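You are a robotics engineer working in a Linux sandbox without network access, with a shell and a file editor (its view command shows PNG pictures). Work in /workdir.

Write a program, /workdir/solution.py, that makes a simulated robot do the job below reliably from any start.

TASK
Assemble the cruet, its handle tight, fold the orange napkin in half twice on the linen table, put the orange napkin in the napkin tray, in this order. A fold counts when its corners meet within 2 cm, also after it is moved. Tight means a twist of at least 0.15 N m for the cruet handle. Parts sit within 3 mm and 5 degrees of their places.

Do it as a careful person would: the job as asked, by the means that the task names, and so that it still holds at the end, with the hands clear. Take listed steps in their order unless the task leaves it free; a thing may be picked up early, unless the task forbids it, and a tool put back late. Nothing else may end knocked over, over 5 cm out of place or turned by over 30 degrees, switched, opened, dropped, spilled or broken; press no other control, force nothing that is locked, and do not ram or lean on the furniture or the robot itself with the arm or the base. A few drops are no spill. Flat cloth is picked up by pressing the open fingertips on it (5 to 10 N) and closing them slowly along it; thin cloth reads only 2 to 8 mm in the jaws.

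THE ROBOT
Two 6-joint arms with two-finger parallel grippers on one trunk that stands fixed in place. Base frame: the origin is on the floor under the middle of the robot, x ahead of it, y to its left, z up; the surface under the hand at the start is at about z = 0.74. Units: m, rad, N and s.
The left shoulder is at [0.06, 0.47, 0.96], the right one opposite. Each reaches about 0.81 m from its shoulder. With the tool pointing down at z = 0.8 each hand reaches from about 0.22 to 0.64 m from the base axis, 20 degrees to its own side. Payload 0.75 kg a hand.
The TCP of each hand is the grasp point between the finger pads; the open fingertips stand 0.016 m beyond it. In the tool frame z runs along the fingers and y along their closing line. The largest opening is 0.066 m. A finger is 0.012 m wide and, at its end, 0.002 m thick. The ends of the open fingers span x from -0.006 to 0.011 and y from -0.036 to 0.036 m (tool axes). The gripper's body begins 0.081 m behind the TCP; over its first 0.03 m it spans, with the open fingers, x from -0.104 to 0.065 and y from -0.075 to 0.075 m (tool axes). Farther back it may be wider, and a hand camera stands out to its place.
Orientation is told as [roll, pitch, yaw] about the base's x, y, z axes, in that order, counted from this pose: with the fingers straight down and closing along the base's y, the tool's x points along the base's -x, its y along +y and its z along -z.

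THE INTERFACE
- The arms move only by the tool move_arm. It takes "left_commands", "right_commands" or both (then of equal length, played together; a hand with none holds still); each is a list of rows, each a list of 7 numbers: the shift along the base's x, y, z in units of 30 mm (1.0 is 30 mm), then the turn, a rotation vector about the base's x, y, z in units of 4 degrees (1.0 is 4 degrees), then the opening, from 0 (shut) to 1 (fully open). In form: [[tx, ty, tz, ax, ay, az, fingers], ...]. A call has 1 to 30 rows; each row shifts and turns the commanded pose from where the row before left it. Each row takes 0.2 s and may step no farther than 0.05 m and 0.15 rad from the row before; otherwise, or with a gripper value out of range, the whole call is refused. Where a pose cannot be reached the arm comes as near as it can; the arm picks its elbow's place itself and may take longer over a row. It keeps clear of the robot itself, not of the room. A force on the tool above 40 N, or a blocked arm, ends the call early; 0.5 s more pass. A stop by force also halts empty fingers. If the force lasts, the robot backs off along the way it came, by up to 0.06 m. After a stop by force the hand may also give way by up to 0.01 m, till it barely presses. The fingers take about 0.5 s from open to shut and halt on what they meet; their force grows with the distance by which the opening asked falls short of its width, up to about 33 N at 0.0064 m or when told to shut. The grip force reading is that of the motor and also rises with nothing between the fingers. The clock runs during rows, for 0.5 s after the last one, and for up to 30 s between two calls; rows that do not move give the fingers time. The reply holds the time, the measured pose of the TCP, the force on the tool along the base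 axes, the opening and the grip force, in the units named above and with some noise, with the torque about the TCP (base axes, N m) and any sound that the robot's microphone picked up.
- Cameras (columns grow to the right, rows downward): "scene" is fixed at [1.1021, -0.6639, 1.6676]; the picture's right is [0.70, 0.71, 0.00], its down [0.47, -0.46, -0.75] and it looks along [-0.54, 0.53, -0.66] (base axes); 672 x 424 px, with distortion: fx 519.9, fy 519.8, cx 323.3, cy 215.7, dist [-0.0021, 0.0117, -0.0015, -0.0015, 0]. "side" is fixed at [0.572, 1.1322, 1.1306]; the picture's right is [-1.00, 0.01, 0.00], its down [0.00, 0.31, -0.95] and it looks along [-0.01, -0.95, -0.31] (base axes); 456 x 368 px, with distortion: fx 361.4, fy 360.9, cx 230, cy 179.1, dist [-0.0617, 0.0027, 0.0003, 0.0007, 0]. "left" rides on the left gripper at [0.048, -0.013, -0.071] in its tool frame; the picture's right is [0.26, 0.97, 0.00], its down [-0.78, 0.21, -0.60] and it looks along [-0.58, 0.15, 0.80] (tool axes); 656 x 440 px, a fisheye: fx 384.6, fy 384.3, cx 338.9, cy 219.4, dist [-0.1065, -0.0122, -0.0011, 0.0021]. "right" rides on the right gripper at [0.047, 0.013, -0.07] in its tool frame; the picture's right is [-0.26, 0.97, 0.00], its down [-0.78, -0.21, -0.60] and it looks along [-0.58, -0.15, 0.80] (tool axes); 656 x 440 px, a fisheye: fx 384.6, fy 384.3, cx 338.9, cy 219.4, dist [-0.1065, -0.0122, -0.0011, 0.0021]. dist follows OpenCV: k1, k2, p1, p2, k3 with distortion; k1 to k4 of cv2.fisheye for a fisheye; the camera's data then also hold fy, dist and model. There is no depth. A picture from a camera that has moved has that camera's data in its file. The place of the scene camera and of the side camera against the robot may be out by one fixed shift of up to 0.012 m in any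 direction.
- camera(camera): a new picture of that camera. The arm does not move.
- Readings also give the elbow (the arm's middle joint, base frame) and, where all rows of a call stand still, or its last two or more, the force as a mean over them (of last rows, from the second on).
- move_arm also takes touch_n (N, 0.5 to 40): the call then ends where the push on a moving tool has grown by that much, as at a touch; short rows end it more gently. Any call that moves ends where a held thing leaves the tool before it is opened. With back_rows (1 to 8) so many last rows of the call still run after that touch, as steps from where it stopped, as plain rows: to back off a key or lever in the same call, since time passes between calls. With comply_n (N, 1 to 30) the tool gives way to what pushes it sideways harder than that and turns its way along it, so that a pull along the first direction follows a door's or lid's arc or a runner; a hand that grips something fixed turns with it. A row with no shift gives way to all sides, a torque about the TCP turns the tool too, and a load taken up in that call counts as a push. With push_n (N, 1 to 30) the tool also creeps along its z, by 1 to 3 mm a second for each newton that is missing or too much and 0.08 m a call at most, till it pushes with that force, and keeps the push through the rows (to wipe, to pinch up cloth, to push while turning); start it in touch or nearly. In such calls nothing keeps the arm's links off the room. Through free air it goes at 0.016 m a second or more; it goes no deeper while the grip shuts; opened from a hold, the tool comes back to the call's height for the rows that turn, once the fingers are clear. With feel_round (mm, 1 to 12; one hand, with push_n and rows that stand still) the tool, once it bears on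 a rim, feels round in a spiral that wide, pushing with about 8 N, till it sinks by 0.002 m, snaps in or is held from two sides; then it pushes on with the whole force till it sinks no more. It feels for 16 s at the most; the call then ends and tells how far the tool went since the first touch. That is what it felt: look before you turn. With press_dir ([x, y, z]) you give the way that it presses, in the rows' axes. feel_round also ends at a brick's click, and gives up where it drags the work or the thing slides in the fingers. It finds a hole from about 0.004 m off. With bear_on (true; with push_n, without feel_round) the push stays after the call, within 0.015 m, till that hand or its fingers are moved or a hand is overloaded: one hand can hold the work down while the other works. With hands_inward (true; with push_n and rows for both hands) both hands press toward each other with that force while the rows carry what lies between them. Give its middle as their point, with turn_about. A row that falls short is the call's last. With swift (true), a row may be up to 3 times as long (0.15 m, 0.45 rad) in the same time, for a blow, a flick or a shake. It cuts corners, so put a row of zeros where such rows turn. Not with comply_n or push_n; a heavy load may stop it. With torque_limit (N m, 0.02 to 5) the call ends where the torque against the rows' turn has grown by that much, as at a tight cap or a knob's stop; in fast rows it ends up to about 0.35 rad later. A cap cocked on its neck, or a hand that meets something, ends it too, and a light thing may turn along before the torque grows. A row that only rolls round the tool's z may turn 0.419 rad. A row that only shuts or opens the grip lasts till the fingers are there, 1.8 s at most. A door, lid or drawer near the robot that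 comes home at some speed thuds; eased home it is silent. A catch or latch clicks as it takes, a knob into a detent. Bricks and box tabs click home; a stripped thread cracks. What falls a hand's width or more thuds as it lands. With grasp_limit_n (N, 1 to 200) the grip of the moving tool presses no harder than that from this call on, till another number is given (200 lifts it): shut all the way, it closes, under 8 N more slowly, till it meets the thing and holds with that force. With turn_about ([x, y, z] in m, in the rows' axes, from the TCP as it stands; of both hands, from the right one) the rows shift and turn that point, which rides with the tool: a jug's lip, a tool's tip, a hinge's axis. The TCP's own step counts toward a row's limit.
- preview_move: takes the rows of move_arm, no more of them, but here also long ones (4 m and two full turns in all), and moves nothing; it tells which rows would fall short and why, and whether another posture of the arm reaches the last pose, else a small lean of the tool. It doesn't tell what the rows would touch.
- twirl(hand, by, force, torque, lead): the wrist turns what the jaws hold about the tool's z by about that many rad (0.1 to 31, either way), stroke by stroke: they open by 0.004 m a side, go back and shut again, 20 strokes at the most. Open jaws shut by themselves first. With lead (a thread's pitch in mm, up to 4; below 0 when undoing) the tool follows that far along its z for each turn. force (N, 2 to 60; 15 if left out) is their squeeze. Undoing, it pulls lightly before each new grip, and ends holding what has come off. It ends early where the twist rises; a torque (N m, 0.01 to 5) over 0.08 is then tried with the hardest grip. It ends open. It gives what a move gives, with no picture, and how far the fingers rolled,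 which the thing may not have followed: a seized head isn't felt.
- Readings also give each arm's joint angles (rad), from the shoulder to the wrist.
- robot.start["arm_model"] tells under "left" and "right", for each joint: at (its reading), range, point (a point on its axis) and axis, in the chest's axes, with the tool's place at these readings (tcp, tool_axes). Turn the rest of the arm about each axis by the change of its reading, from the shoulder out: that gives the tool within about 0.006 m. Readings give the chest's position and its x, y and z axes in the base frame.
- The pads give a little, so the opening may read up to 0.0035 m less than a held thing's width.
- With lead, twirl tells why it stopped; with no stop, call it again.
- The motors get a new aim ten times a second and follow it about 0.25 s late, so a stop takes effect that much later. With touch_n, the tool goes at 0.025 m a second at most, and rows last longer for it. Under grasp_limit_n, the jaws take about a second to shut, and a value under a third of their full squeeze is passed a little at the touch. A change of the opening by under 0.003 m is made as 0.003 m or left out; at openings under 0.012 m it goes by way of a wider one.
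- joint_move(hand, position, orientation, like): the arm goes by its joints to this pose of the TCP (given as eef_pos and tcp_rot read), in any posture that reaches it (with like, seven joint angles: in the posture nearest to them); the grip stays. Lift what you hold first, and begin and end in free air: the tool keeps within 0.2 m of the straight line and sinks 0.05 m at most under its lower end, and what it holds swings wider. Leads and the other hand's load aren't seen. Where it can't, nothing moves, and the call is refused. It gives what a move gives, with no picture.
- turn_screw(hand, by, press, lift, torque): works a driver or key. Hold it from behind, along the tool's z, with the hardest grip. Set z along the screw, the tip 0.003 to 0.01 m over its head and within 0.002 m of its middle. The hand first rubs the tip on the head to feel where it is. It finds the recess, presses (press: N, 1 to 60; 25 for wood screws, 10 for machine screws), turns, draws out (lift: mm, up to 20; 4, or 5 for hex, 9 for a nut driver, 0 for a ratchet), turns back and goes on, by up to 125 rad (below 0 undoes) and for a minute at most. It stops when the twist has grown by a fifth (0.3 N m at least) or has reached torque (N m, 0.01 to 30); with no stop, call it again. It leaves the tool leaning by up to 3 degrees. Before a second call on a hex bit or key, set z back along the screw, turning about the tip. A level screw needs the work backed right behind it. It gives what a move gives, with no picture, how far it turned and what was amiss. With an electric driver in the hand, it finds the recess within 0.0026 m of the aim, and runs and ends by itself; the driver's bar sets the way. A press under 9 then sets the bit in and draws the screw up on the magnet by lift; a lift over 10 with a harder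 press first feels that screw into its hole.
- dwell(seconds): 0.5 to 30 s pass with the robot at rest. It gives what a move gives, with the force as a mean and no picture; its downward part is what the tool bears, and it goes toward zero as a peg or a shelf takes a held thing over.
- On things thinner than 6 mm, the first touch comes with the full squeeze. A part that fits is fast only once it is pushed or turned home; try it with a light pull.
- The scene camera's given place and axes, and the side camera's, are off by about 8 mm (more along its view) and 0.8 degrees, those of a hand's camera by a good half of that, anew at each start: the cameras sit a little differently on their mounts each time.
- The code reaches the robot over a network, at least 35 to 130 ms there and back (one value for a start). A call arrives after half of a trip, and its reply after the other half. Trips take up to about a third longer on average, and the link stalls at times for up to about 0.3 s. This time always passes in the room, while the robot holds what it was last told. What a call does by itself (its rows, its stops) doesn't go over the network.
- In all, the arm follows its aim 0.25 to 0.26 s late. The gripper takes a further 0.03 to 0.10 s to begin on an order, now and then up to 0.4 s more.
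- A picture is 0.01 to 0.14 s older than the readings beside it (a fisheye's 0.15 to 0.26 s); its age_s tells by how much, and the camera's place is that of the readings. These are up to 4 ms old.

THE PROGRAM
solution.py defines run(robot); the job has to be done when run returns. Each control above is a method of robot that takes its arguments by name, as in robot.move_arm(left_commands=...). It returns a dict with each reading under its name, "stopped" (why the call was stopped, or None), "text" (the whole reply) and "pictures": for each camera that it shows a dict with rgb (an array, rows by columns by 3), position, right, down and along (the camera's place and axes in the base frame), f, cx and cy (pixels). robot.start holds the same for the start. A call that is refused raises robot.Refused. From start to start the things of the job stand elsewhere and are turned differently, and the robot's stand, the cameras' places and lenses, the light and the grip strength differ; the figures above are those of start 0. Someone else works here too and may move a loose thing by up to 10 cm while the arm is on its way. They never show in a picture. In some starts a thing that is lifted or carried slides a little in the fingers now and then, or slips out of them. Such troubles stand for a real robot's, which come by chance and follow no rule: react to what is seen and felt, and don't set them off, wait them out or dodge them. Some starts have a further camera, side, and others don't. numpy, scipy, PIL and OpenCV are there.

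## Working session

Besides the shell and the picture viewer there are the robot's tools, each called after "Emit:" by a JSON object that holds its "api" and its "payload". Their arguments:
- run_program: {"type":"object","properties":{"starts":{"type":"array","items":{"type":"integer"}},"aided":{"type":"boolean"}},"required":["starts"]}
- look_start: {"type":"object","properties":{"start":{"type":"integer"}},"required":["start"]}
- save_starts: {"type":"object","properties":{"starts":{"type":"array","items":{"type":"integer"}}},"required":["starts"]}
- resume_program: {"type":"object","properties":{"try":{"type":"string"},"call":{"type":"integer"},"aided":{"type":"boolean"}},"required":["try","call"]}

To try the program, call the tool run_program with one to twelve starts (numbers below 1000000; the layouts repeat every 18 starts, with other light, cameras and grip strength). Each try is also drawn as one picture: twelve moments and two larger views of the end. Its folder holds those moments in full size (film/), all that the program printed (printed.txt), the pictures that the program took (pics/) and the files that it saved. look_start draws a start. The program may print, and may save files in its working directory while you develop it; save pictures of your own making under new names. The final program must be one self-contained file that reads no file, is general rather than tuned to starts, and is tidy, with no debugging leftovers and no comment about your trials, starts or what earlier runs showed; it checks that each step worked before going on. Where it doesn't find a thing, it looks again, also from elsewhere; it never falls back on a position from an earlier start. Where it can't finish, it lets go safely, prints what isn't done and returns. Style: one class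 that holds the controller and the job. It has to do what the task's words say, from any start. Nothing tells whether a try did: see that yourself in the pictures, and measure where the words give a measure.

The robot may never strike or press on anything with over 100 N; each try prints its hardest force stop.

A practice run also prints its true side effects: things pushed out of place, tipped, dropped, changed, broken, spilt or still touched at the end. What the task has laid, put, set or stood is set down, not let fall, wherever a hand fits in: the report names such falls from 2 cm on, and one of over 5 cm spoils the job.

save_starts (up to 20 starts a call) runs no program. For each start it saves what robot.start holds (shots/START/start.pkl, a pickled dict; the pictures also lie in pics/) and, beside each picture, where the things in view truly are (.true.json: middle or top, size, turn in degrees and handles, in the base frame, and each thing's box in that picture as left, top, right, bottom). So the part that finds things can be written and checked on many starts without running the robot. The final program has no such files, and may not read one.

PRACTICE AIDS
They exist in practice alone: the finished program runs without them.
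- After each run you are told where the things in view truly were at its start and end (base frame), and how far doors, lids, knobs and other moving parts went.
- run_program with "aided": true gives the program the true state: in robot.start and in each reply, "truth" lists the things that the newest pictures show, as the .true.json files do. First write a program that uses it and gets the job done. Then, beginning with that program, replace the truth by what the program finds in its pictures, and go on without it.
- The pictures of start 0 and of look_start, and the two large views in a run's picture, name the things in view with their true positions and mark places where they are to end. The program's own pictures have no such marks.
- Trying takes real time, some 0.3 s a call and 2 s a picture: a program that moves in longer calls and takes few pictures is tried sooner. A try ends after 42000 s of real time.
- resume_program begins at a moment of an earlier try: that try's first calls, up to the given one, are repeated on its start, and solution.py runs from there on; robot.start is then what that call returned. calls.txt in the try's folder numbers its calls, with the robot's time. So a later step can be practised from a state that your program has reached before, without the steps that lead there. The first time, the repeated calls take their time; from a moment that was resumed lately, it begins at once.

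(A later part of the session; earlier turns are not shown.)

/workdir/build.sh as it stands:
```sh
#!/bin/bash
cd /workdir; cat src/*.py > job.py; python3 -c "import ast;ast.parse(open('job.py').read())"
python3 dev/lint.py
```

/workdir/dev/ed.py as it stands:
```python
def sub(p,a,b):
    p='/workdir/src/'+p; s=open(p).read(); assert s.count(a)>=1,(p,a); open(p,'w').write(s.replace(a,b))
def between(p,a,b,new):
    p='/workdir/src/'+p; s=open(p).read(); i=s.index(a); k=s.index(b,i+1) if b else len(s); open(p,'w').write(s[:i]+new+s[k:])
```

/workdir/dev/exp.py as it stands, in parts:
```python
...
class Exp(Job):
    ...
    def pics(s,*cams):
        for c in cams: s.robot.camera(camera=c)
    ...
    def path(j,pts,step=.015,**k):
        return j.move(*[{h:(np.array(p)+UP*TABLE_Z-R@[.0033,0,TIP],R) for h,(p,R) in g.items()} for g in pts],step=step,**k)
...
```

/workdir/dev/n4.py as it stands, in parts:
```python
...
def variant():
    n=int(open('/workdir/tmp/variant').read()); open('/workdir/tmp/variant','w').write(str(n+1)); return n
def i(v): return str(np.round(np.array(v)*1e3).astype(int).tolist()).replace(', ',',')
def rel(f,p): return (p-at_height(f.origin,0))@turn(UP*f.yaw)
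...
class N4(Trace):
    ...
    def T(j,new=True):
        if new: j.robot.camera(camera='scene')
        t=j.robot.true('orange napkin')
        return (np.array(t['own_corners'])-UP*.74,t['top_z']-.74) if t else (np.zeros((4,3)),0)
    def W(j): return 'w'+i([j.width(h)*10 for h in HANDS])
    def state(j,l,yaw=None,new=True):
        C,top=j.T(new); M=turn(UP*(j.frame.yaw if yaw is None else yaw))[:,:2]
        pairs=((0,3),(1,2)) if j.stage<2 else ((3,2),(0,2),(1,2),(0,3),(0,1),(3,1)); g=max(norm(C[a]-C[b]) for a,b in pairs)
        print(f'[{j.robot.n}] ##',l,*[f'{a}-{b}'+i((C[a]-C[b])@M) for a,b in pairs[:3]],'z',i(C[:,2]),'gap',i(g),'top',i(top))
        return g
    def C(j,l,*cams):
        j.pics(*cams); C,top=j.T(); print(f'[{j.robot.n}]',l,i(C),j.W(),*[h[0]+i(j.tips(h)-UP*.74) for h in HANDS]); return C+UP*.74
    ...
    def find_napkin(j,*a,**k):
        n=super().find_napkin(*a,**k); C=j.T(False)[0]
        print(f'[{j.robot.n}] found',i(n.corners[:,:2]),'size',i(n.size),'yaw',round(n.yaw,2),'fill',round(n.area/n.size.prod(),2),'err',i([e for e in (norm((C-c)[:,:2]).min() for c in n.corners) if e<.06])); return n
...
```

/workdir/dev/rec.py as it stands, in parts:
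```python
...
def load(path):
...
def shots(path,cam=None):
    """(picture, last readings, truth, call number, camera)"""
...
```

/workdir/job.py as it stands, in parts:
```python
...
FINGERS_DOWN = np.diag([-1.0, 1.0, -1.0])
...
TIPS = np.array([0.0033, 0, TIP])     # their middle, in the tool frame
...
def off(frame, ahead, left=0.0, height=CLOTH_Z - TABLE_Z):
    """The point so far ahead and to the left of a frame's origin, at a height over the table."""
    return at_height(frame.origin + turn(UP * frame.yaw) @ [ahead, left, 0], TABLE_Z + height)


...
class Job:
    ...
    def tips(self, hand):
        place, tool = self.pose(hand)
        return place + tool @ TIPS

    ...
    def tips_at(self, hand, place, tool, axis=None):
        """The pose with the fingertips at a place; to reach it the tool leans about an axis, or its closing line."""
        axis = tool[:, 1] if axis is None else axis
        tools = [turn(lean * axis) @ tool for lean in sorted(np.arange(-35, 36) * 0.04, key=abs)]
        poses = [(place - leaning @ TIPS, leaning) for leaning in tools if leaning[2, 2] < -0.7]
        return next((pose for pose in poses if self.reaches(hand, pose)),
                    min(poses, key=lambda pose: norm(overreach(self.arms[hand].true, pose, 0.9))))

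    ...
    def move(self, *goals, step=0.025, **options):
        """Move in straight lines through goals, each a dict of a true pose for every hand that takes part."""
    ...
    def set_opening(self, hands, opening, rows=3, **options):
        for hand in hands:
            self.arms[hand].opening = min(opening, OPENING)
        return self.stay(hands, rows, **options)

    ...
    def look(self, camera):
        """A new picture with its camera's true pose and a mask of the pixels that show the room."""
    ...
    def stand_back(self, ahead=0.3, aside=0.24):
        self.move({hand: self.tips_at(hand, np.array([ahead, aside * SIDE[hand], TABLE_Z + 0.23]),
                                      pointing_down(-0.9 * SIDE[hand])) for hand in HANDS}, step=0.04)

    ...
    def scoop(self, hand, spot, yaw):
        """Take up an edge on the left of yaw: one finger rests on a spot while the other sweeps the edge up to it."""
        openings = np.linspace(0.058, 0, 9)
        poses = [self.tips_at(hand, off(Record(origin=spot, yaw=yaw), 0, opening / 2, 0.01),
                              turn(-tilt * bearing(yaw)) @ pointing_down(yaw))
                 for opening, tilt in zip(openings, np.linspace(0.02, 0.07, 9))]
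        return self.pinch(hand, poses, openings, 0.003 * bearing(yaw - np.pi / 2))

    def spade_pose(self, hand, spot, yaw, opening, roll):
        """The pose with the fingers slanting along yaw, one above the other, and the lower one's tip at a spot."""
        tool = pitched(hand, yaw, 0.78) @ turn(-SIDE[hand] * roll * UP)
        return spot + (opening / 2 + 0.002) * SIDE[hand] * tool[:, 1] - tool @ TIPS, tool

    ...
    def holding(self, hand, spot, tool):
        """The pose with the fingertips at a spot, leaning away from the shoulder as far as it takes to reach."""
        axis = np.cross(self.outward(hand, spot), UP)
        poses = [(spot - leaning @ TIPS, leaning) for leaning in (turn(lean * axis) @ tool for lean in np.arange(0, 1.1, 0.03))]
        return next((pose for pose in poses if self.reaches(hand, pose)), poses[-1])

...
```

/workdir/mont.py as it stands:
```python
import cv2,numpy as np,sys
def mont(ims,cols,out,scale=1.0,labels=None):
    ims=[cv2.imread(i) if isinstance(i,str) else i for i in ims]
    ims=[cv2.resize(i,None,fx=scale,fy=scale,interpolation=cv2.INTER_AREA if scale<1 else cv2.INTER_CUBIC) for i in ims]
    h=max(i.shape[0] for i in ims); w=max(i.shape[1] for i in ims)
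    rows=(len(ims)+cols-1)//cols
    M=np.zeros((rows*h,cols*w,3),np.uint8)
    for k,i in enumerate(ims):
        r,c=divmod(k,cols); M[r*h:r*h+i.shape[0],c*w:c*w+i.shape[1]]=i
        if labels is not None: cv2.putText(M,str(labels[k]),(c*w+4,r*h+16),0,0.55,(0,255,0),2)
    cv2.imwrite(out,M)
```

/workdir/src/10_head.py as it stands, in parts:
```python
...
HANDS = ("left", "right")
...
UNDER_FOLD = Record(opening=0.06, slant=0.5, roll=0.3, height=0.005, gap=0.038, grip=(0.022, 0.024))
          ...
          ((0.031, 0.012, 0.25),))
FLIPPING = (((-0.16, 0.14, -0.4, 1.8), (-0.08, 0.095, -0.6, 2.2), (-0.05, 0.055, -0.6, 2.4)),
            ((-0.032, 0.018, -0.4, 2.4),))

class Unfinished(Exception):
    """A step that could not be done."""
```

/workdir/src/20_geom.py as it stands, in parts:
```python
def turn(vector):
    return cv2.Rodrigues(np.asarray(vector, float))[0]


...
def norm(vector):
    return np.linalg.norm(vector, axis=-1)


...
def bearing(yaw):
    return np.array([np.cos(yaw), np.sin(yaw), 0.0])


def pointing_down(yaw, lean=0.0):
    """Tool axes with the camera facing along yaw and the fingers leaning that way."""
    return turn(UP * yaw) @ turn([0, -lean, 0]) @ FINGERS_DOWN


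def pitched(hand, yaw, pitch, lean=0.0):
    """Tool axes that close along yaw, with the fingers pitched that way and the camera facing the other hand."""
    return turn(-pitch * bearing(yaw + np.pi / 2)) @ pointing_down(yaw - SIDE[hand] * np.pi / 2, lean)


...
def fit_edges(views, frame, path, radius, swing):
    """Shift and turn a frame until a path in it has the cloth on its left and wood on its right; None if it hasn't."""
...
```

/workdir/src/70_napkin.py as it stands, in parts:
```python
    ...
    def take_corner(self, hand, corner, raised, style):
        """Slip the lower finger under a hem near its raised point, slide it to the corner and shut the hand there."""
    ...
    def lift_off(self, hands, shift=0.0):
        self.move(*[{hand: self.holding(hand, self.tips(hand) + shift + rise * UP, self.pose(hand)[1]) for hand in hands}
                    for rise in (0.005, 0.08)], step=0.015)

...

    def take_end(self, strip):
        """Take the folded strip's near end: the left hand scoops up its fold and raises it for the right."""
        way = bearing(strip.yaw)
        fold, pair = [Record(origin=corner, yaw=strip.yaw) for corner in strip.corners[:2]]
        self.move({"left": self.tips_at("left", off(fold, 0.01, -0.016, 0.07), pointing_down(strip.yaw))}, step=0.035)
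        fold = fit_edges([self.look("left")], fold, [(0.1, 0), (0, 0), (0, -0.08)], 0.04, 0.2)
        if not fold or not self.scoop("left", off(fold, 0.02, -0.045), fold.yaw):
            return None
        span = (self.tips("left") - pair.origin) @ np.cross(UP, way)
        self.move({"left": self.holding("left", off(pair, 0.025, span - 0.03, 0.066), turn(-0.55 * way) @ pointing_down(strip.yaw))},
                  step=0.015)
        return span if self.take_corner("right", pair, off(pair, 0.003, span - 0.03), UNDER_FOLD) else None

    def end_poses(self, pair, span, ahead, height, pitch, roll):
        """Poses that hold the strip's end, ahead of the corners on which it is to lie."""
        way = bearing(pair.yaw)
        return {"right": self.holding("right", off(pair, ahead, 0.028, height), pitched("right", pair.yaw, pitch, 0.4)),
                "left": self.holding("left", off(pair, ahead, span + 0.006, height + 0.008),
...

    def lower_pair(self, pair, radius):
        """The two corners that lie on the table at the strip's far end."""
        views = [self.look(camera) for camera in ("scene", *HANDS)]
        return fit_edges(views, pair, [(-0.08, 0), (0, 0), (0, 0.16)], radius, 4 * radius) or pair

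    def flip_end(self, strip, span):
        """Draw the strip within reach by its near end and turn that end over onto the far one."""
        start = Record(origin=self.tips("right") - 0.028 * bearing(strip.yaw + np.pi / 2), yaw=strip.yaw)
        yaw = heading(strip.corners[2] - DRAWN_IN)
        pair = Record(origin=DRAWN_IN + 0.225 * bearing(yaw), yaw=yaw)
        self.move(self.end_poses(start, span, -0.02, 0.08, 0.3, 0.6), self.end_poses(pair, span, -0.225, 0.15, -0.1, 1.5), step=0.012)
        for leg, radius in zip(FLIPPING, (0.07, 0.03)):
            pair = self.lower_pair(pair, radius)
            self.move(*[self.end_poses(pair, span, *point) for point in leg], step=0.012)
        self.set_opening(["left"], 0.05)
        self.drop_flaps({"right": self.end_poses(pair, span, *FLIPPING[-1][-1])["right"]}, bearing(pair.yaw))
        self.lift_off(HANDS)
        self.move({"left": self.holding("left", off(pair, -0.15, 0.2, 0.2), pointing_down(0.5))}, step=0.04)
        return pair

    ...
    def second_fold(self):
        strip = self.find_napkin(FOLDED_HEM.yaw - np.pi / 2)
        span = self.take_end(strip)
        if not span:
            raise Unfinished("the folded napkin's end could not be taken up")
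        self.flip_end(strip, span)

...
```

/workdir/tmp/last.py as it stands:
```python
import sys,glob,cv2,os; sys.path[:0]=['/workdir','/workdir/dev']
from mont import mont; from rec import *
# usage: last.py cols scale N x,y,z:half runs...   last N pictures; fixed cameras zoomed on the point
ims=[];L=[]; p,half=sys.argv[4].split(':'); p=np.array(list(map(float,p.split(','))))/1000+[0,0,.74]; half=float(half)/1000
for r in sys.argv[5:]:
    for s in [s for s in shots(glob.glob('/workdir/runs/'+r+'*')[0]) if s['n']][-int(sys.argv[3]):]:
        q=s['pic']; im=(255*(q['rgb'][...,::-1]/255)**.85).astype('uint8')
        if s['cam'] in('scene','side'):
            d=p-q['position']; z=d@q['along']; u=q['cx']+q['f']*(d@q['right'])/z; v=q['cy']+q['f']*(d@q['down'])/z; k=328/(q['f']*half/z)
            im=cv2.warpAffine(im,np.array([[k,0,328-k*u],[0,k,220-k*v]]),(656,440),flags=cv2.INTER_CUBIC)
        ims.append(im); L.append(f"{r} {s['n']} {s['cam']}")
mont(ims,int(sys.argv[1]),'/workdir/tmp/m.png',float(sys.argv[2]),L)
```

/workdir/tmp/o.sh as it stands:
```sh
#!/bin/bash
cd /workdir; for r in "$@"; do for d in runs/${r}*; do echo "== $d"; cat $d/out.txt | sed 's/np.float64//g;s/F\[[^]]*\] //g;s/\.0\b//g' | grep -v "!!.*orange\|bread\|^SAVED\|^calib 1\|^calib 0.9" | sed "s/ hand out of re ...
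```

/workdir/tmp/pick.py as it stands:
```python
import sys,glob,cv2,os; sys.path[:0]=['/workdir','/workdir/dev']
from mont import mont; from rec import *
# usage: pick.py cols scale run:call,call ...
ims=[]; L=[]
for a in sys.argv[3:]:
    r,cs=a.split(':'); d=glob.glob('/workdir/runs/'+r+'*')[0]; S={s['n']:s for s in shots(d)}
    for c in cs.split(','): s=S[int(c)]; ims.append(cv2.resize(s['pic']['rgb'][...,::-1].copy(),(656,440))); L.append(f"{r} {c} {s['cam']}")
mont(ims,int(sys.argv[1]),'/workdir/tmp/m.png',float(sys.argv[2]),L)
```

```bash
cd /workdir; tmp/o.sh 093; grep SAVED runs/093*/out.txt | tr '\n' ' '
```

```text
== runs/093_start0
[29] found [[268,176],[276,-176],[624,-172],[620,176]] size [366,354] yaw 0 fill 0.96 err [5,3,5,5]
[44] found [[334,162],[352,-192],[698,-172],[656,178]] size [358,358] yaw 0.04 fill 0.95 err [5,1,5,3]
[50] pinch w[18,154]
[53] fit 0.75 moved [-6,-4] -150 true 1[5,2]
[56] corner True w[18,18] r 1[8,-2,-18]
[62] fit 1.02 moved [1,16] 50 true 0[3,-1]
[65] corner True w[18,18] l 0[12,2,-20]
[72] fit 0.69 moved [1,-7] -15 true 3[1,-2] 2[1,-1]
[76] fit 0.60 moved [0,2] 0 true 3[2,-4] 2[1,-3]
[78] drop w[16,18] l 0[5,3,-24] at[32,159,15] r 1[12,0,-19] at[32,-158,13]
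[81] ## fold1 0-3[6,-4] 1-2[7,5] z [5,2,1,1] gap 9 top 14
[85] found [[408,142],[314,-2],[600,-204],[714,-78]] size [385,195] yaw -0.63 fill 0.87 err [3,1]
[87] fit 1.03 moved [-2,2] 50 true
[93] pinch w[82,403]
[96] fit 0.60 moved [0,-13] 75 true 0[1,11] 3[0,3]
[99] corner True w[82,19] r 0[11,-3,-34] 3[27,5,-31]
[104] fit 1.18 moved [13,15] 42 true 1[-4,9] 2[1,2]
[108] fit 1.06 moved [-1,-1] -6 true 1[-3,9] 2[2,1]
[111] drop w[502,19] r 0[6,-5,-36] 3[25,-9,-36] at[-33,27,17]
[115] ## fold2 3-2[-1,-12] 0-2[11,11] 1-2[-4,8] z [1,1,1,1] gap 25 top 33
[119] found [[344,102],[294,-64],[454,-136],[526,28]] size [210,187] yaw -0.38 fill 0.9 err [4]
SAVED take call 44 SAVED two call 66 SAVED hang call 68 SAVED fold1 call 81 SAVED held2 call 100 SAVED fold2 call 115 
```

```bash
cd /workdir; python3 tmp/pick.py 3 .55 093:83,84,87,96,103,104,108,118,119; cat tmp/crop.py tmp/zz.py
```

```text
import sys,glob,cv2,os; sys.path[:0]=['/workdir','/workdir/dev']
from mont import mont; from rec import *
# usage: crop.py cols scale x0,y0,x1,y1 run:call,call ...
ims=[]; L=[]; x0,y0,x1,y1=map(int,sys.argv[3].split(','))
for a in sys.argv[4:]:
    r,cs=a.split(':'); d=glob.glob('/workdir/runs/'+r+'*')[0]; A=shots(d); S={s['n']:s for s in A}
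    for s in ([s for s in A if s['cam']==cs and s['n']] if cs.isalpha() else [S[int(c)] for c in cs.split(',')]):
        ims.append((255*(s['pic']['rgb'][y0:y1,x0:x1,::-1]/255)**.8).astype('uint8')); L.append(f"{r} {s['n']}")
mont(ims,int(sys.argv[1]),'/workdir/tmp/m.png',float(sys.argv[2]),L)
import sys,glob,cv2; sys.path[:0]=['/workdir','/workdir/dev']
from off import *
# zz.py cols size  run:call:x,y,z(mm, z above table):half ...
W=int(sys.argv[2]); ims=[];L=[]; cache={}
for a in sys.argv[3:]:
    r,n,c,half=a.split(':'); d=glob.glob('/workdir/runs/'+r+'*')[0]
    if d not in cache: cache[d]={s['n']:s for s in shots(d)}
    p=cache[d][int(n)]['pic']; c=np.array([float(x) for x in c.split(',')])/1000+[0,0,.74]
    v=Record(place=np.array(p['position']),axes=np.array([p['right'],p['down'],p['along']]).T,dist=np.array(p['dist']),fisheye=p.get('model')=='fisheye',focal=p['f'],centre=np.array([p['cx'],p['cy']]))
    u=project(v,c); k=W/2/(float(half)/1000/norm(c-v.place)*p['f'])
    ims.append(cv2.warpAffine(p['rgb'][...,::-1].copy(),np.array([[k,0,W/2-k*u[0]],[0,k,W*.37-k*u[1]]]),(W,int(W*.75)),flags=cv2.INTER_CUBIC)); L.append(r+' '+n)
mont(ims,int(sys.argv[1]),'/workdir/tmp/m.png',1,L)
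```

View /workdir/tmp/m.png

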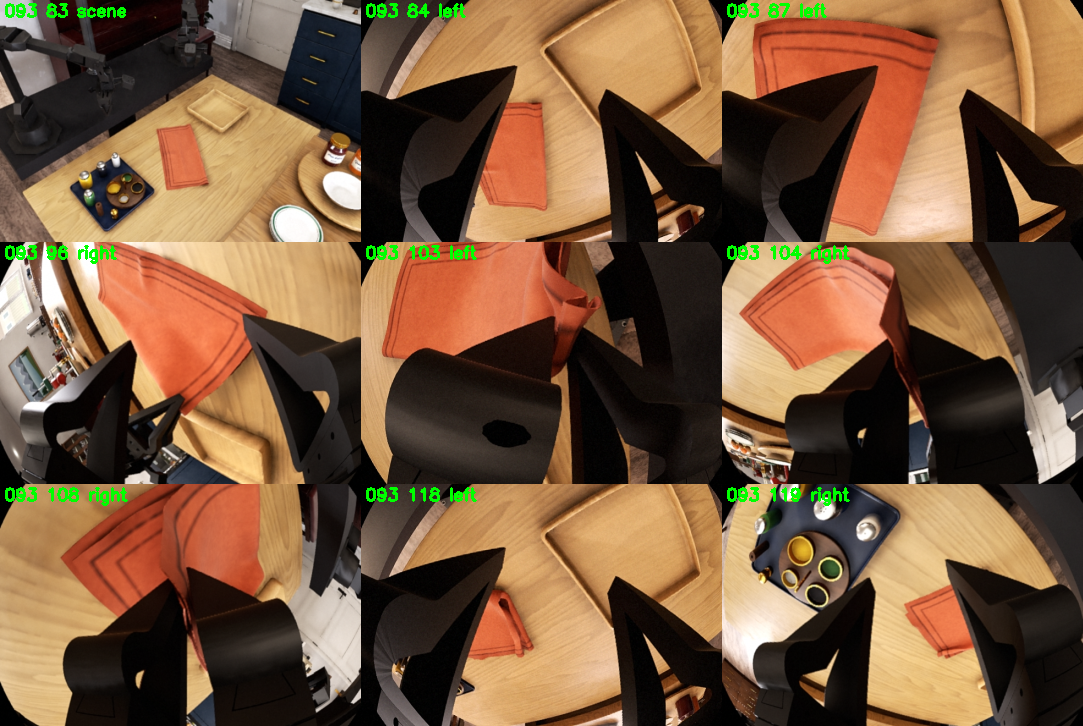

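```bash
cd /workdir; python3 tmp/zz.py 3 380 093:118:440,30,10:130 093:117:420,0,10:140 093:96:390,70,65:50 093:103:290,60,160:45 090:124:440,60,20:90 091:137:420,40,10:130; cp tmp/m.png tmp/m1.png
```

```text
(no output)
```

View /workdir/tmp/m1.png

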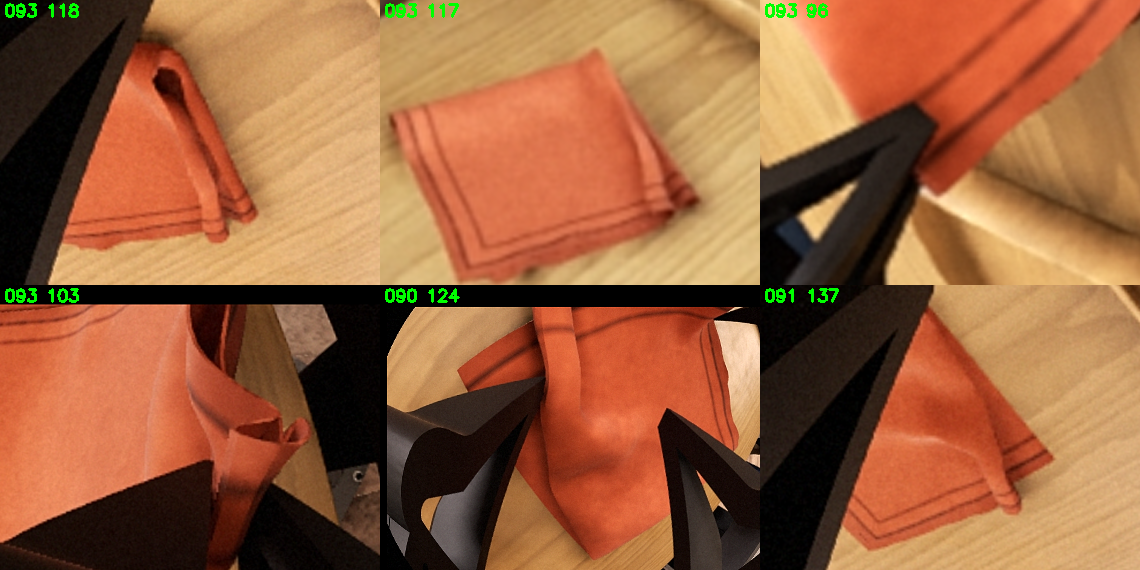

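```bash
cd /workdir; echo 0 > tmp/variant
cat > solution.py <<'EOF'
import sys; sys.path[:0]=['/workdir/dev']
from n4 import *
def run(robot):
    j=N4(robot,'093*/fold1'); v=variant(); depth=(.045,.03)[v]
    j.stand_back(); fold=Record(origin=np.array([.407,.145,.741]),yaw=-.58); pair=Record(origin=np.array([.314,-.002,.741]),yaw=-.58); way=bearing(fold.yaw)
    def S(l):
        j.pics('right'); C=j.T(False)[0]; print(j.robot.n,l,i(rel(pair,C[[0,3]])),'tips',i(rel(pair,j.tips('left'))-UP*.74),j.W())
    j.arms['right'].opening=.066; j.arms['left'].opening=.058
    j.move({'right':j.spade_pose('right',off(pair,-.025,.06,.015),fold.yaw+.2,.066,0.),'left':j.tips_at('left',off(fold,.01,-.016,.07),pointing_down(fold.yaw))})
    press=j.press
    def p(*a): r=press(*a); S('pressed'); return r
    j.press=p
    j.scoop('left',off(fold,.02,-depth),fold.yaw); S('shut'); j.pics('left')
    span=rel(pair,j.tips('left'))[1]
    j.move({"left": j.holding("left", off(pair, 0.025, span - 0.03, 0.066), turn(-0.55 * way) @ pointing_down(fold.yaw))},step=0.015); S('tent')
EOF
```

```text
(no output)
```

Emit:
{"api": "resume_program", "payload": {"try": "093_start0", "call": 81, "aided": true}}

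```text
start 0: the program ran to its end; ended at 158 s after 16 calls; force stops 0; side effects: dinner napkin is still touched; picture: runs/094_start0/film.png
truly, at the start (base frame, m): salt pot middle [0.355, -0.272, 0.775], turned -90.0 degrees; pepper pot middle [0.355, -0.342, 0.775], turned -90.0 degrees; oregano pot middle [0.433, -0.45, 0.775], turned -90.0 degrees; mustard pot middle [0.352, -0.418, 0.775], turned -90.0 degrees; cruet column middle [0.5, -0.45, 0.771], turned -90.0 degrees; cruet handle middle [0.55, -0.42, 0.764], turned -90.0 degrees; orange napkin middle [0.452, 0.001, 0.741], its own corners [[0.273, 0.178, 0.741], [0.278, -0.178, 0.741], [0.629, -0.172, 0.741], [0.625, 0.174, 0.741]], 98% lying open; linen table top [0.545, -0.02, 0.74], turned -90.0 degrees; napkin tray top [0.445, 0.32, 0.745], turned -90.0 degrees; cruet tray middle [0.445, -0.36, 0.746], turned -90.0 degrees; cruet stand middle [0.489, -0.324, 0.783], turned -90.0 degrees; napkin tray middle [0.445, 0.32, 0.755], turned -90.0 degrees
truly, at the end (base frame, m): salt pot middle [0.355, -0.272, 0.775], turned -90.0 degrees; pepper pot middle [0.355, -0.342, 0.775], turned -90.0 degrees; oregano pot middle [0.433, -0.45, 0.775], turned -90.0 degrees; mustard pot middle [0.352, -0.418, 0.775], turned -90.0 degrees; cruet column middle [0.5, -0.45, 0.771], turned -90.0 degrees; cruet handle middle [0.55, -0.42, 0.764], turned -90.0 degrees; orange napkin middle [0.505, -0.028, 0.753], its own corners [[0.317, 0.022, 0.742], [0.596, -0.194, 0.742], [0.595, -0.203, 0.741], [0.314, 0.014, 0.741]], 47% lying open; linen table top [0.545, -0.02, 0.74], turned -90.0 degrees; napkin tray top [0.445, 0.32, 0.745], turned -90.0 degrees; napkin tray middle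 [0.445, 0.32, 0.755], turned -90.0 degrees; cruet stand middle [0.489, -0.324, 0.783], turned -90.0 degrees; cruet tray middle [0.445, -0.36, 0.746], turned -90.0 degrees
```

Emit:
{"api": "resume_program", "payload": {"try": "093_start0", "call": 81, "aided": true}}

```text
start 0: the program ran to its end; ended at 152 s after 13 calls; force stops 0; side effects: dinner napkin is still touched; picture: runs/095_start0/film.png
truly, at the start (base frame, m): salt pot middle [0.355, -0.272, 0.775], turned -90.0 degrees; pepper pot middle [0.355, -0.342, 0.775], turned -90.0 degrees; oregano pot middle [0.433, -0.45, 0.775], turned -90.0 degrees; mustard pot middle [0.352, -0.418, 0.775], turned -90.0 degrees; cruet column middle [0.5, -0.45, 0.771], turned -90.0 degrees; cruet handle middle [0.55, -0.42, 0.764], turned -90.0 degrees; orange napkin middle [0.452, 0.001, 0.741], its own corners [[0.273, 0.178, 0.741], [0.278, -0.178, 0.741], [0.629, -0.172, 0.741], [0.625, 0.174, 0.741]], 98% lying open; linen table top [0.545, -0.02, 0.74], turned -90.0 degrees; napkin tray top [0.445, 0.32, 0.745], turned -90.0 degrees; cruet tray middle [0.445, -0.36, 0.746], turned -90.0 degrees; cruet stand middle [0.489, -0.324, 0.783], turned -90.0 degrees; napkin tray middle [0.445, 0.32, 0.755], turned -90.0 degrees
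truly, at the end (base frame, m): salt pot middle [0.355, -0.272, 0.775], turned -90.0 degrees; pepper pot middle [0.355, -0.342, 0.775], turned -90.0 degrees; oregano pot middle [0.433, -0.45, 0.775], turned -90.0 degrees; mustard pot middle [0.352, -0.418, 0.775], turned -90.0 degrees; cruet column middle [0.5, -0.45, 0.771], turned -90.0 degrees; cruet handle middle [0.55, -0.42, 0.764], turned -90.0 degrees; orange napkin middle [0.502, -0.026, 0.75], its own corners [[0.316, 0.029, 0.741], [0.595, -0.19, 0.742], [0.597, -0.199, 0.741], [0.309, 0.004, 0.741]], 47% lying open; linen table top [0.545, -0.02, 0.74], turned -90.0 degrees; napkin tray top [0.445, 0.32, 0.745], turned -90.0 degrees; napkin tray middle [0.445, 0.32, 0.755], turned -90.0 degrees; cruet stand middle [0.489, -0.324, 0.783], turned -90.0 degrees; cruet tray middle [0.445, -0.36, 0.746], turned -90.0 degrees
```

```bash
cd /workdir; tmp/o.sh 094 095; python3 tmp/last.py 4 .5 4 400,100,0:100 094 095
```

```text
== runs/094_start0
  ** [83] out of reach, approached as far as the arm can: row 15 (row 15: joint 2 at its end (1 is at the shoulder); sho right OOR: row 15 (row 15: jo
92 pressed [[1,7,5],[-3,1,1]] tips [18,158,0] w[582,659]
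[93] pinch w[82,659]
94 shut [[-9,27,2],[-10,21,1]] tips [19,152,0] w[82,659]
97 tent [[-11,22,2],[-9,13,1]] tips [26,123,71] w[78,659]
== runs/095_start0
  ** [83] out of reach, approached as far as the arm can: row 15 (row 15: joint 2 at its end (1 is at the shoulder); sho right OOR: row 15 (row 15: jo
89 pressed [[1,7,5],[-3,1,1]] tips [16,172,-1] w[582,659]
[90] pinch w[22,659]
91 shut [[-14,29,1],[-7,4,1]] tips [16,152,0] w[22,659]
94 tent [[-15,27,1],[-7,2,1]] tips [25,124,71] w[22,659]
```

View /workdir/tmp/m.png

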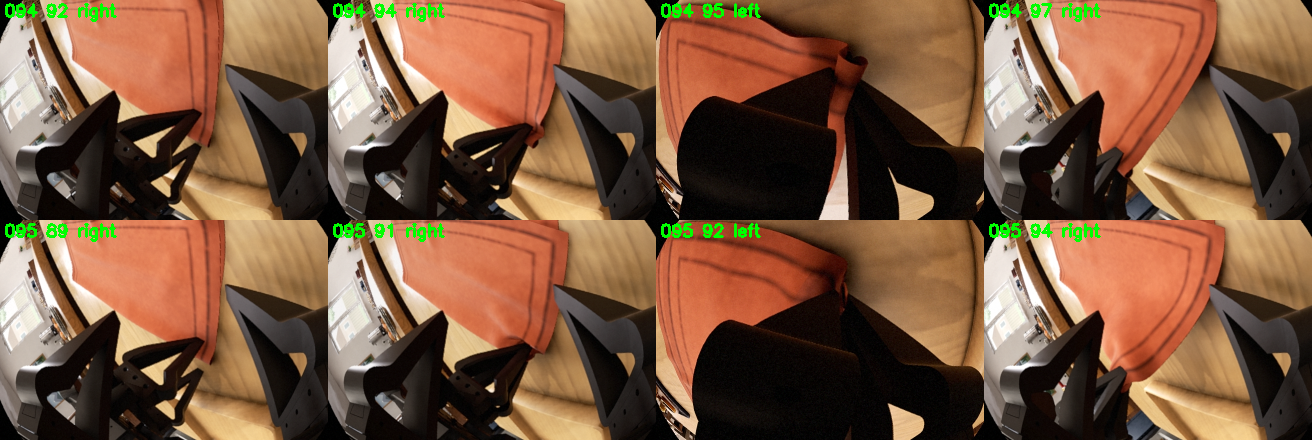

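```bash
cd /workdir
python3 - <<'EOF'
import sys; sys.path[:0]=['dev']
from ed import *
s=open('src/70_napkin.py').read()
a=s.index('    def take_end('); b=s.index('    def lower_pair(')
s=s[:a]+'''    def take_end(self, strip):
        """Take the folded strip's near end: the left hand pinches its fold and raises it for the right."""
        fold, pair = [Record(origin=corner, yaw=strip.yaw) for corner in strip.corners[:2]]
        self.move({"left": self.holding("left", off(fold, 0.02, 0, 0.07), pitched("left", strip.yaw, 0))}, step=0.035)
        fold = fit_edges([self.look("left")], fold, [(0.1, 0), (0, 0), (0, -0.08)], 0.04, 0.2)
        if not fold or not self.nip("left", off(fold, 0.028, -NIP_IN), fold.yaw - np.pi / 2):
            return None
        span = norm(fold.origin - pair.origin) - NIP_IN
        self.move({"left": self.holding("left", off(pair, 0.02, span - 0.03, 0.066), pitched("left", strip.yaw, 0, 0.55))}, step=0.015)
        return span if self.take_corner("right", pair, off(pair, 0.012, span - 0.03), UNDER_FOLD) else None

    def end_poses(self, pair, span, ahead, height, pitch, lag):
        """Poses that hold the strip's end, ahead of the corners on which it is to lie."""
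        return {"right": self.holding("right", off(pair, ahead, 0.028, height), pitched("right", pair.yaw, pitch, 0.4)),
                "left": self.holding("left", off(pair, ahead - lag, span, height + 0.008), pitched("left", pair.yaw, pitch, 0.55))}

'''+s[b:]
s=s.replace('-0.02, 0.08, 0.3, 0.6)','-0.02, 0.08, 0.3, -0.01)').replace('-0.225, 0.15, -0.1, 1.5)','-0.225, 0.14, -0.1, 0)')
s=s.replace('''        self.set_opening(["left"], 0.05)
        self.drop_flaps({"right": self.end_poses(pair, span, *FLIPPING[-1][-1])["right"]}, bearing(pair.yaw))
        self.lift_off(HANDS)
        self.move({"left": self.holding("left", off(pair, -0.15, 0.2, 0.2), pointing_down(0.5))}, step=0.04)
''','''        self.drop_flaps(self.end_poses(pair, span, *FLIPPING[-1][-1]), bearing(pair.yaw))
        self.lift_off(HANDS, 0.012 * bearing(pair.yaw))
''')
open('src/70_napkin.py','w').write(s)
s=open('src/10_head.py').read()
a=s.index('FLIPPING'); b=s.index('\n\nclass Unf')
s=s[:a]+'''FLIPPING = (((-0.16, 0.14, -0.4, 0.01), (-0.08, 0.095, -0.6, 0.02), (-0.05, 0.055, -0.6, 0.025)),
            ((-0.032, 0.018, -0.4, 0.025),))
NIP_IN = 0.009
'''+s[b:]
open('src/10_head.py','w').write(s)
EOF
./build.sh
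cat > solution.py <<'EOF'
import sys; sys.path[:0]=['/workdir/dev']
from n4 import *
class J(N4):
    def nip(j,*a):
        j.state('before',-.58); r=super().nip(*a); j.pics('left'); j.state('nipped',-.58,False); return r
    def drop_flaps(j,*a):
        super().drop_flaps(*a); j.pics('left')
def run(robot):
    j=J(robot,'093*/fold1')
    try: j.second_fold(); j.find_napkin(j.pair.yaw)
    except Unfinished as e: print(e)
EOF
cat > tmp/hands.py <<'EOF'
import sys,glob,cv2,os; sys.path[:0]=['/workdir','/workdir/dev']
from mont import mont; from rec import *
# usage: hands.py cols scale cams(l,r,s) indices(of these pictures, e.g. -1,-3) x,y:half runs...
ims=[];L=[]; p,half=sys.argv[5].split(':'); p=np.array([*map(float,p.split(',')),750])/1000; half=float(half)/1000
for r in sys.argv[6:]:
  for d in sorted(glob.glob('/workdir/runs/'+r+'*')):
    S=[s for s in shots(d) if s['n'] and s['cam'][0] in sys.argv[3] and s['cam']!='side']
    for k in map(int,sys.argv[4].split(',')):
        s=S[k]; q=s['pic']; im=(255*(q['rgb'][...,::-1]/255)**.85).astype('uint8')
        if s['cam']=='scene':
            e=p-q['position']; z=e@q['along']; u=q['cx']+q['f']*(e@q['right'])/z; v=q['cy']+q['f']*(e@q['down'])/z; k=328/(q['f']*half/z)
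            im=cv2.warpAffine(im,np.array([[k,0,328-k*u],[0,k,220-k*v]]),(656,440),flags=cv2.INTER_CUBIC)
        ims.append(im); L.append(f"{os.path.basename(d)} {s['n']} {s['cam'][0]}")
mont(ims,int(sys.argv[1]),'/workdir/tmp/m.png',float(sys.argv[2]),L)
EOF
```

```text
(no output)
```

Emit:
{"api": "resume_program", "payload": {"try": "093_start0", "call": 81, "aided": true}}

```text
start 0: the program ran to its end; ended at 168 s after 21 calls; force stops 0; side effects: dinner napkin is still touched; picture: runs/096_start0/film.png
truly, at the start (base frame, m): salt pot middle [0.355, -0.272, 0.775], turned -90.0 degrees; pepper pot middle [0.355, -0.342, 0.775], turned -90.0 degrees; oregano pot middle [0.433, -0.45, 0.775], turned -90.0 degrees; mustard pot middle [0.352, -0.418, 0.775], turned -90.0 degrees; cruet column middle [0.5, -0.45, 0.771], turned -90.0 degrees; cruet handle middle [0.55, -0.42, 0.764], turned -90.0 degrees; orange napkin middle [0.452, 0.001, 0.741], its own corners [[0.273, 0.178, 0.741], [0.278, -0.178, 0.741], [0.629, -0.172, 0.741], [0.625, 0.174, 0.741]], 98% lying open; linen table top [0.545, -0.02, 0.74], turned -90.0 degrees; napkin tray top [0.445, 0.32, 0.745], turned -90.0 degrees; cruet tray middle [0.445, -0.36, 0.746], turned -90.0 degrees; cruet stand middle [0.489, -0.324, 0.783], turned -90.0 degrees; napkin tray middle [0.445, 0.32, 0.755], turned -90.0 degrees
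truly, at the end (base frame, m): salt pot middle [0.355, -0.272, 0.775], turned -90.0 degrees; pepper pot middle [0.355, -0.342, 0.775], turned -90.0 degrees; oregano pot middle [0.433, -0.45, 0.775], turned -90.0 degrees; mustard pot middle [0.352, -0.418, 0.775], turned -90.0 degrees; cruet column middle [0.5, -0.45, 0.771], turned -90.0 degrees; cruet handle middle [0.55, -0.42, 0.764], turned -90.0 degrees; orange napkin middle [0.495, -0.009, 0.752], its own corners [[0.366, 0.04, 0.741], [0.595, -0.165, 0.742], [0.597, -0.176, 0.741], [0.303, 0.023, 0.741]], 46% lying open; linen table top [0.545, -0.02, 0.74], turned -90.0 degrees; napkin tray top [0.445, 0.32, 0.745], turned -90.0 degrees; napkin tray middle [0.445, 0.32, 0.755], turned -90.0 degrees; cruet stand middle [0.489, -0.324, 0.783], turned -90.0 degrees; cruet tray middle [0.445, -0.36, 0.746], turned -90.0 degrees
```

```bash
cd /workdir; tmp/o.sh 096; python3 tmp/hands.py 3 .55 l 1,2,3,4,5,6 420,0:150 096
```

```text
== runs/096_start0
[85] found [[408,142],[314,-2],[596,-208],[716,-80]] size [385,194] yaw -0.62 fill 0.87 err [3,4]
[87] fit 0.85 moved [-2,2] 20 true
[88] ## before 0-3[4,6] 1-2[-4,7] z [5,2,1,1] gap 9 top 14
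[94] pinch w[67,403]
[95] ## nipped 0-3[-1,-1] 1-2[-5,8] z [2,2,1,1] gap 9 top 21
[98] fit 0.57 moved [25,3] -25 true
[101] corner False w[18,0] r 
the folded napkin's end could not be taken upTraceback (most recent call last):
  File "/workdir/tmp/hands.py", line 9, in <module>
    s=S[k]; q=s['pic']; im=(255*(q['rgb'][...,::-1]/255)**.85).astype('uint8')
      ~^^^
IndexError: list index out of range
```

View /workdir/tmp/m.png

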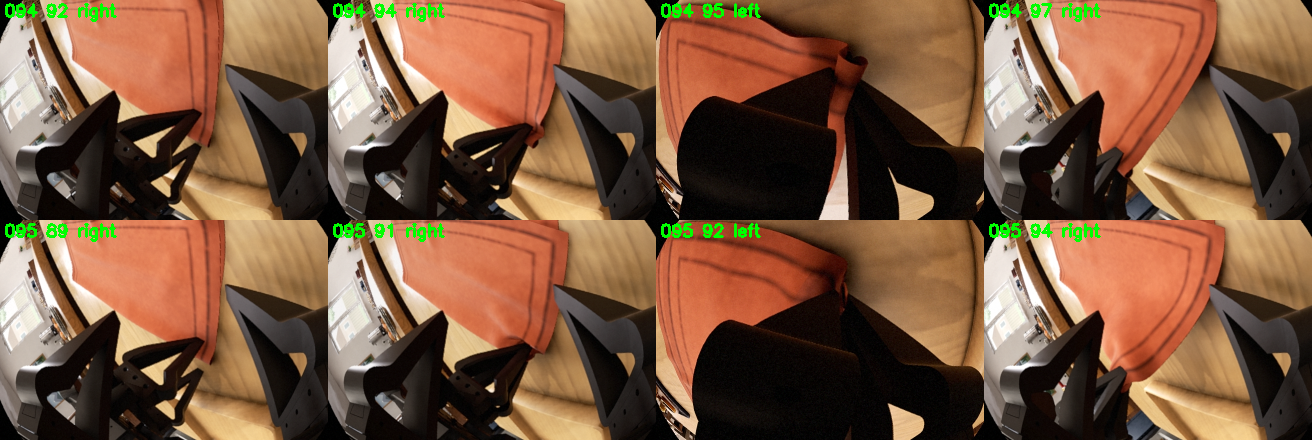

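```bash
cd /workdir; sed -i 's/        s=S\[k\]; q/        if not -len(S)<=k<len(S): continue\n        s=S[k]; q/' tmp/hands.py; python3 tmp/hands.py 3 .6 lrs -4,-2,-1 380,70:130 096; python3 - <<'EOF'
import sys; sys.path[:0]=['/workdir','/workdir/dev']
from rec import *
for s in shots('/workdir/runs/096_start0')[-5:]:
    t=[t for t in s['truth'] if t['name']=='orange napkin'][0]; print(s['n'],s['cam'],(np.array(t['own_corners'])*1000).round().tolist())
EOF
python3 tmp/hands.py 3 .6 lrs -3,-2,-1 380,70:130 096
```

```text
87 left [[319.0, 3.0, 745.0], [599.0, -197.0, 742.0], [599.0, -205.0, 741.0], [312.0, 0.0, 741.0]]
88 scene [[319.0, 3.0, 745.0], [599.0, -197.0, 742.0], [599.0, -205.0, 741.0], [312.0, 0.0, 741.0]]
95 left [[310.0, 19.0, 742.0], [599.0, -181.0, 742.0], [599.0, -190.0, 741.0], [311.0, 19.0, 741.0]]
98 right [[327.0, 48.0, 742.0], [599.0, -170.0, 742.0], [599.0, -180.0, 741.0], [303.0, 17.0, 741.0]]
102 scene [[366.0, 40.0, 741.0], [595.0, -165.0, 742.0], [597.0, -176.0, 741.0], [303.0, 23.0, 741.0]]
```

View /workdir/tmp/m.png

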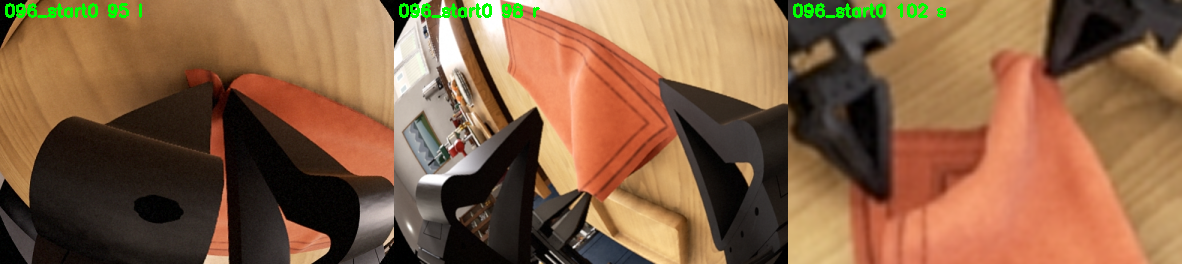

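```bash
cd /workdir; cat dev/rec.py | head -40; cat > tmp/tips.py <<'EOF'
import sys,glob,pickle; sys.path[:0]=['/workdir','/workdir/dev']
from job import *
# tips.py run hand from to
d=glob.glob('/workdir/runs/'+sys.argv[1]+'*')[0]; h=sys.argv[2]; f=open(d+'/log.pkl','rb')
while 1:
    try: e=pickle.load(f)
    except EOFError: break
    if int(sys.argv[3])<=e['n']<=int(sys.argv[4]):
        r=e.get('reading') or e.get('r'); 
        R=Rotation.from_euler('xyz',r[h+'_tcp_rot']).as_matrix()@FINGERS_DOWN
        print(e['n'],np.round((r[h+'_eef_pos']+R@TIPS)*1e3,1),r[h+'_wrist_force'],r[h+'_grip_width'],r[h+'_grasp_force'],np.round(r[h+'_tcp_rot'],2))
EOF
python3 tmp/tips.py 096 left 88 97
```

```text
"""dev-only recorder around robot"""
import pickle, time, numpy as np
class Rec:
    def __init__(s,robot):
        s._r=robot; s.start=robot.start; s.Refused=robot.Refused; s.f=open('log.pkl','wb'); s.n=0
        s.truth=robot.start.get('truth'); s._d(('start',{},robot.start))
    def _d(s,x):
        pickle.dump(x,s.f); s.f.flush()
    def note(s,k,v=None): s._d(('note',{'k':k},v))
    def true(s,name):
        for t in s.truth or []:
            if t['name']==name and 'centre' in t: return t
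    def __getattr__(s,name):
        fn=getattr(s._r,name)
        def call(**kw):
            r=fn(**kw); s.n+=1
            if r.get('truth'): s.truth=r['truth']
            q={k:v for k,v in r.items() if k!='arm_model'}; q['n']=s.n
            if q.get('pictures'):
                import cv2
                q['pictures']={c:dict(p,rgb=cv2.imencode('.png',p['rgb'])[1]) for c,p in q['pictures'].items()}
            s._d((name,kw,q)); return r
        return call
def load(path):
    import cv2,glob,os
    if isinstance(path,int): path=glob.glob(f'/workdir/runs/{path:03d}_*')[0]
    out=[]
    with open(os.path.join(path,'log.pkl'),'rb') as f:
        while True:
            try: x=pickle.load(f)
            except Exception: break
            if x[0]!='note':
                for p in (x[2].get('pictures') or {}).values():
                    if p['rgb'].ndim<3: p['rgb']=cv2.imdecode(p['rgb'],1)
            out.append(x)
    return out
def shots(path,cam=None):
    """(picture, last readings, truth, call number, camera)"""
    last=None; out=[]
    for name,kw,r in load(path):Traceback (most recent call last):
  File "/workdir/tmp/tips.py", line 8, in <module>
    if int(sys.argv[3])<=e['n']<=int(sys.argv[4]):
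                         ~^^^^^
TypeError: tuple indices must be integers or slices, not str
```

```bash
cd /workdir; cat > tmp/tips.py <<'EOF'
import sys,glob,pickle; sys.path[:0]=['/workdir','/workdir/dev']
from job import *; from rec import load
# tips.py run hand from to
d=glob.glob('/workdir/runs/'+sys.argv[1]+'*')[0]; h=sys.argv[2]
for name,kw,r in load(d):
    if name=='move_arm' and int(sys.argv[3])<=r['n']<=int(sys.argv[4]) and h+'_commands' in kw:
        R=Rotation.from_euler('xyz',r[h+'_tcp_rot']).as_matrix()@FINGERS_DOWN; c=np.array(kw[h+'_commands'])
        print(r['n'],len(c),'cmd',np.round(c[:,:3].sum(0)*30,1),'tips',np.round((r[h+'_eef_pos']+R@TIPS)*1e3,1),r[h+'_wrist_force'],r[h+'_grip_width'],r[h+'_grasp_force'],np.round(r[h+'_tcp_rot'],2))
EOF
python3 tmp/tips.py 096 left 88 97;  python3 tmp/tips.py 093 left 45 51;  python3 tmp/tips.py 093 left 88 94
```

```text
89 5 cmd [ -2.3  -5.4 -60.2] tips [425.8 121.5 756.5] [0.3, 0.4, 3.9] 0.0443 0.0 [ 0.01 -0.04 -2.16]
90 6 cmd [ 0.1 -0.  -5. ] tips [425.3 122.4 749.2] [-3.3, 3.3, 3.3] 0.0443 0.1 [ 0.01 -0.04 -2.16]
91 6 cmd [ 2.4 -2.5  2. ] tips [429.3 118.2 752.4] [0.6, -0.6, 2.8] 0.0443 0.0 [ 0.02 -0.04 -2.16]
92 5 cmd [  0.1   0.1 -12. ] tips [429.1 118.5 741.9] [-2.0, 1.6, 4.6] 0.0442 0.2 [ 0.02 -0.04 -2.16]
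93 2 cmd [ 0.  0. -3.] tips [429.5 118.2 741.7] [-1.9, 2.0, 8.7] 0.0445 0.2 [ 0.02 -0.04 -2.16]
94 12 cmd [-2.8  4.2 -1.5] tips [428.1 119.4 741.9] [3.9, -3.3, 9.3] 0.0067 4.9 [ 0.03 -0.04 -2.16]
96 6 cmd [  2.9 -21.1  94.8] tips [417.8  96.6 815.1] [-0.2, -1.5, -4.8] 0.0018 32.8 [ 0.05 -0.58 -2.2 ]
45 20 cmd [  56.  -253.4 -216.7] tips [353.6 -14.2 757.2] [1.8, -1.2, 4.1] 0.044 0.0 [-0.04  0.02  0.05]
46 6 cmd [-1.1 -0.8 -4.9] tips [353.8 -13.3 749.8] [-2.6, 5.2, 3.1] 0.044 0.0 [-0.04  0.03  0.05]
47 6 cmd [ 0.8 -2.8  1.8] tips [354.8 -17.2 753.2] [2.3, -1.5, 2.4] 0.044 0.1 [-0.04  0.02  0.05]
48 5 cmd [  0.1   0.  -12. ] tips [354.7 -16.9 741.9] [1.5, -1.6, 3.0] 0.044 0.1 [-0.04  0.02  0.05]
49 2 cmd [ 0.   0.  -3.8] tips [354.8 -17.  741.6] [-4.2, 6.4, 8.8] 0.0442 0.0 [-0.04  0.02  0.05]
50 12 cmd [ 2.5  0.  19.8] tips [354.2 -15.7 742.2] [9.8, -14.5, 0.3] 0.0018 30.3 [-0.05  0.02  0.05]
51 5 cmd [16.  10.6 55. ] tips [368.2 -13.6 797.5] [8.0, -11.2, -5.4] 0.0018 30.4 [-0.44  0.01  0.07]
88 5 cmd [  8.    4.5 -60. ] tips [416.7 122.  756.7] [-0.1, -0.5, 2.7] 0.0582 0.2 [-0.06 -0.02 -0.57]
89 6 cmd [-2.9 -3.1 -5. ] tips [416.1 119.9 751.7] [-1.5, 1.3, 3.3] 0.0582 0.1 [-0.06 -0.02 -0.58]
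90 6 cmd [ 1.9 -1.4  0.3] tips [419.  118.5 750.6] [1.9, -0.3, 2.9] 0.0582 0.1 [-0.06 -0.02 -0.57]
91 5 cmd [  0.1   0.1 -12. ] tips [419.6 118.1 741.7] [-0.9, 1.2, 5.4] 0.0582 0.0 [-0.06 -0.02 -0.57]
92 2 cmd [ 0.   0.  -1.4] tips [419.9 117.8 741.6] [2.1, -1.5, 6.5] 0.0582 0.1 [-0.06 -0.02 -0.57]
93 14 cmd [-15.3 -27.8   3.4] tips [404.3  94.5 742.5] [-7.0, 9.2, 5.5] 0.0082 31.4 [-0.11 -0.03 -0.56]
94 6 cmd [  6.9 -20.1  72.7] tips [401.5  64.3 812.3] [-10.7, 8.7, 1.6] 0.0082 31.3 [-0.58 -0.03 -0.61]
```

```bash
cd /workdir; echo 0 > tmp/variant
cat > solution.py <<'EOF'
import sys; sys.path[:0]=['/workdir/dev']
from n4 import *
def run(robot):
    j=N4(robot,'093*/fold1'); v=variant(); depth=(.02,.013)[v]
    j.stand_back(); fold=Record(origin=np.array([.407,.145,.741]),yaw=-.58); pair=Record(origin=np.array([.314,-.002,.741]),yaw=-.58); way=bearing(fold.yaw)
    def S(l):
        j.pics('left'); C=j.T(False)[0]; print(j.robot.n,l,i(rel(pair,C[[0,3]])),'tips',i(rel(pair,j.tips('left'))-UP*.74),j.W())
    j.arms['left'].opening=.058
    press=j.press
    def p(*a): r=press(*a); S('pressed'); return r
    j.press=p
    j.scoop('left',off(fold,.02,-depth),fold.yaw); S('shut')
    j.move({"left": j.holding("left", off(pair, 0.02, .12, 0.15), turn(-0.55 * way) @ pointing_down(fold.yaw))},step=0.015); S('tent')
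EOF
```

```text
(no output)
```

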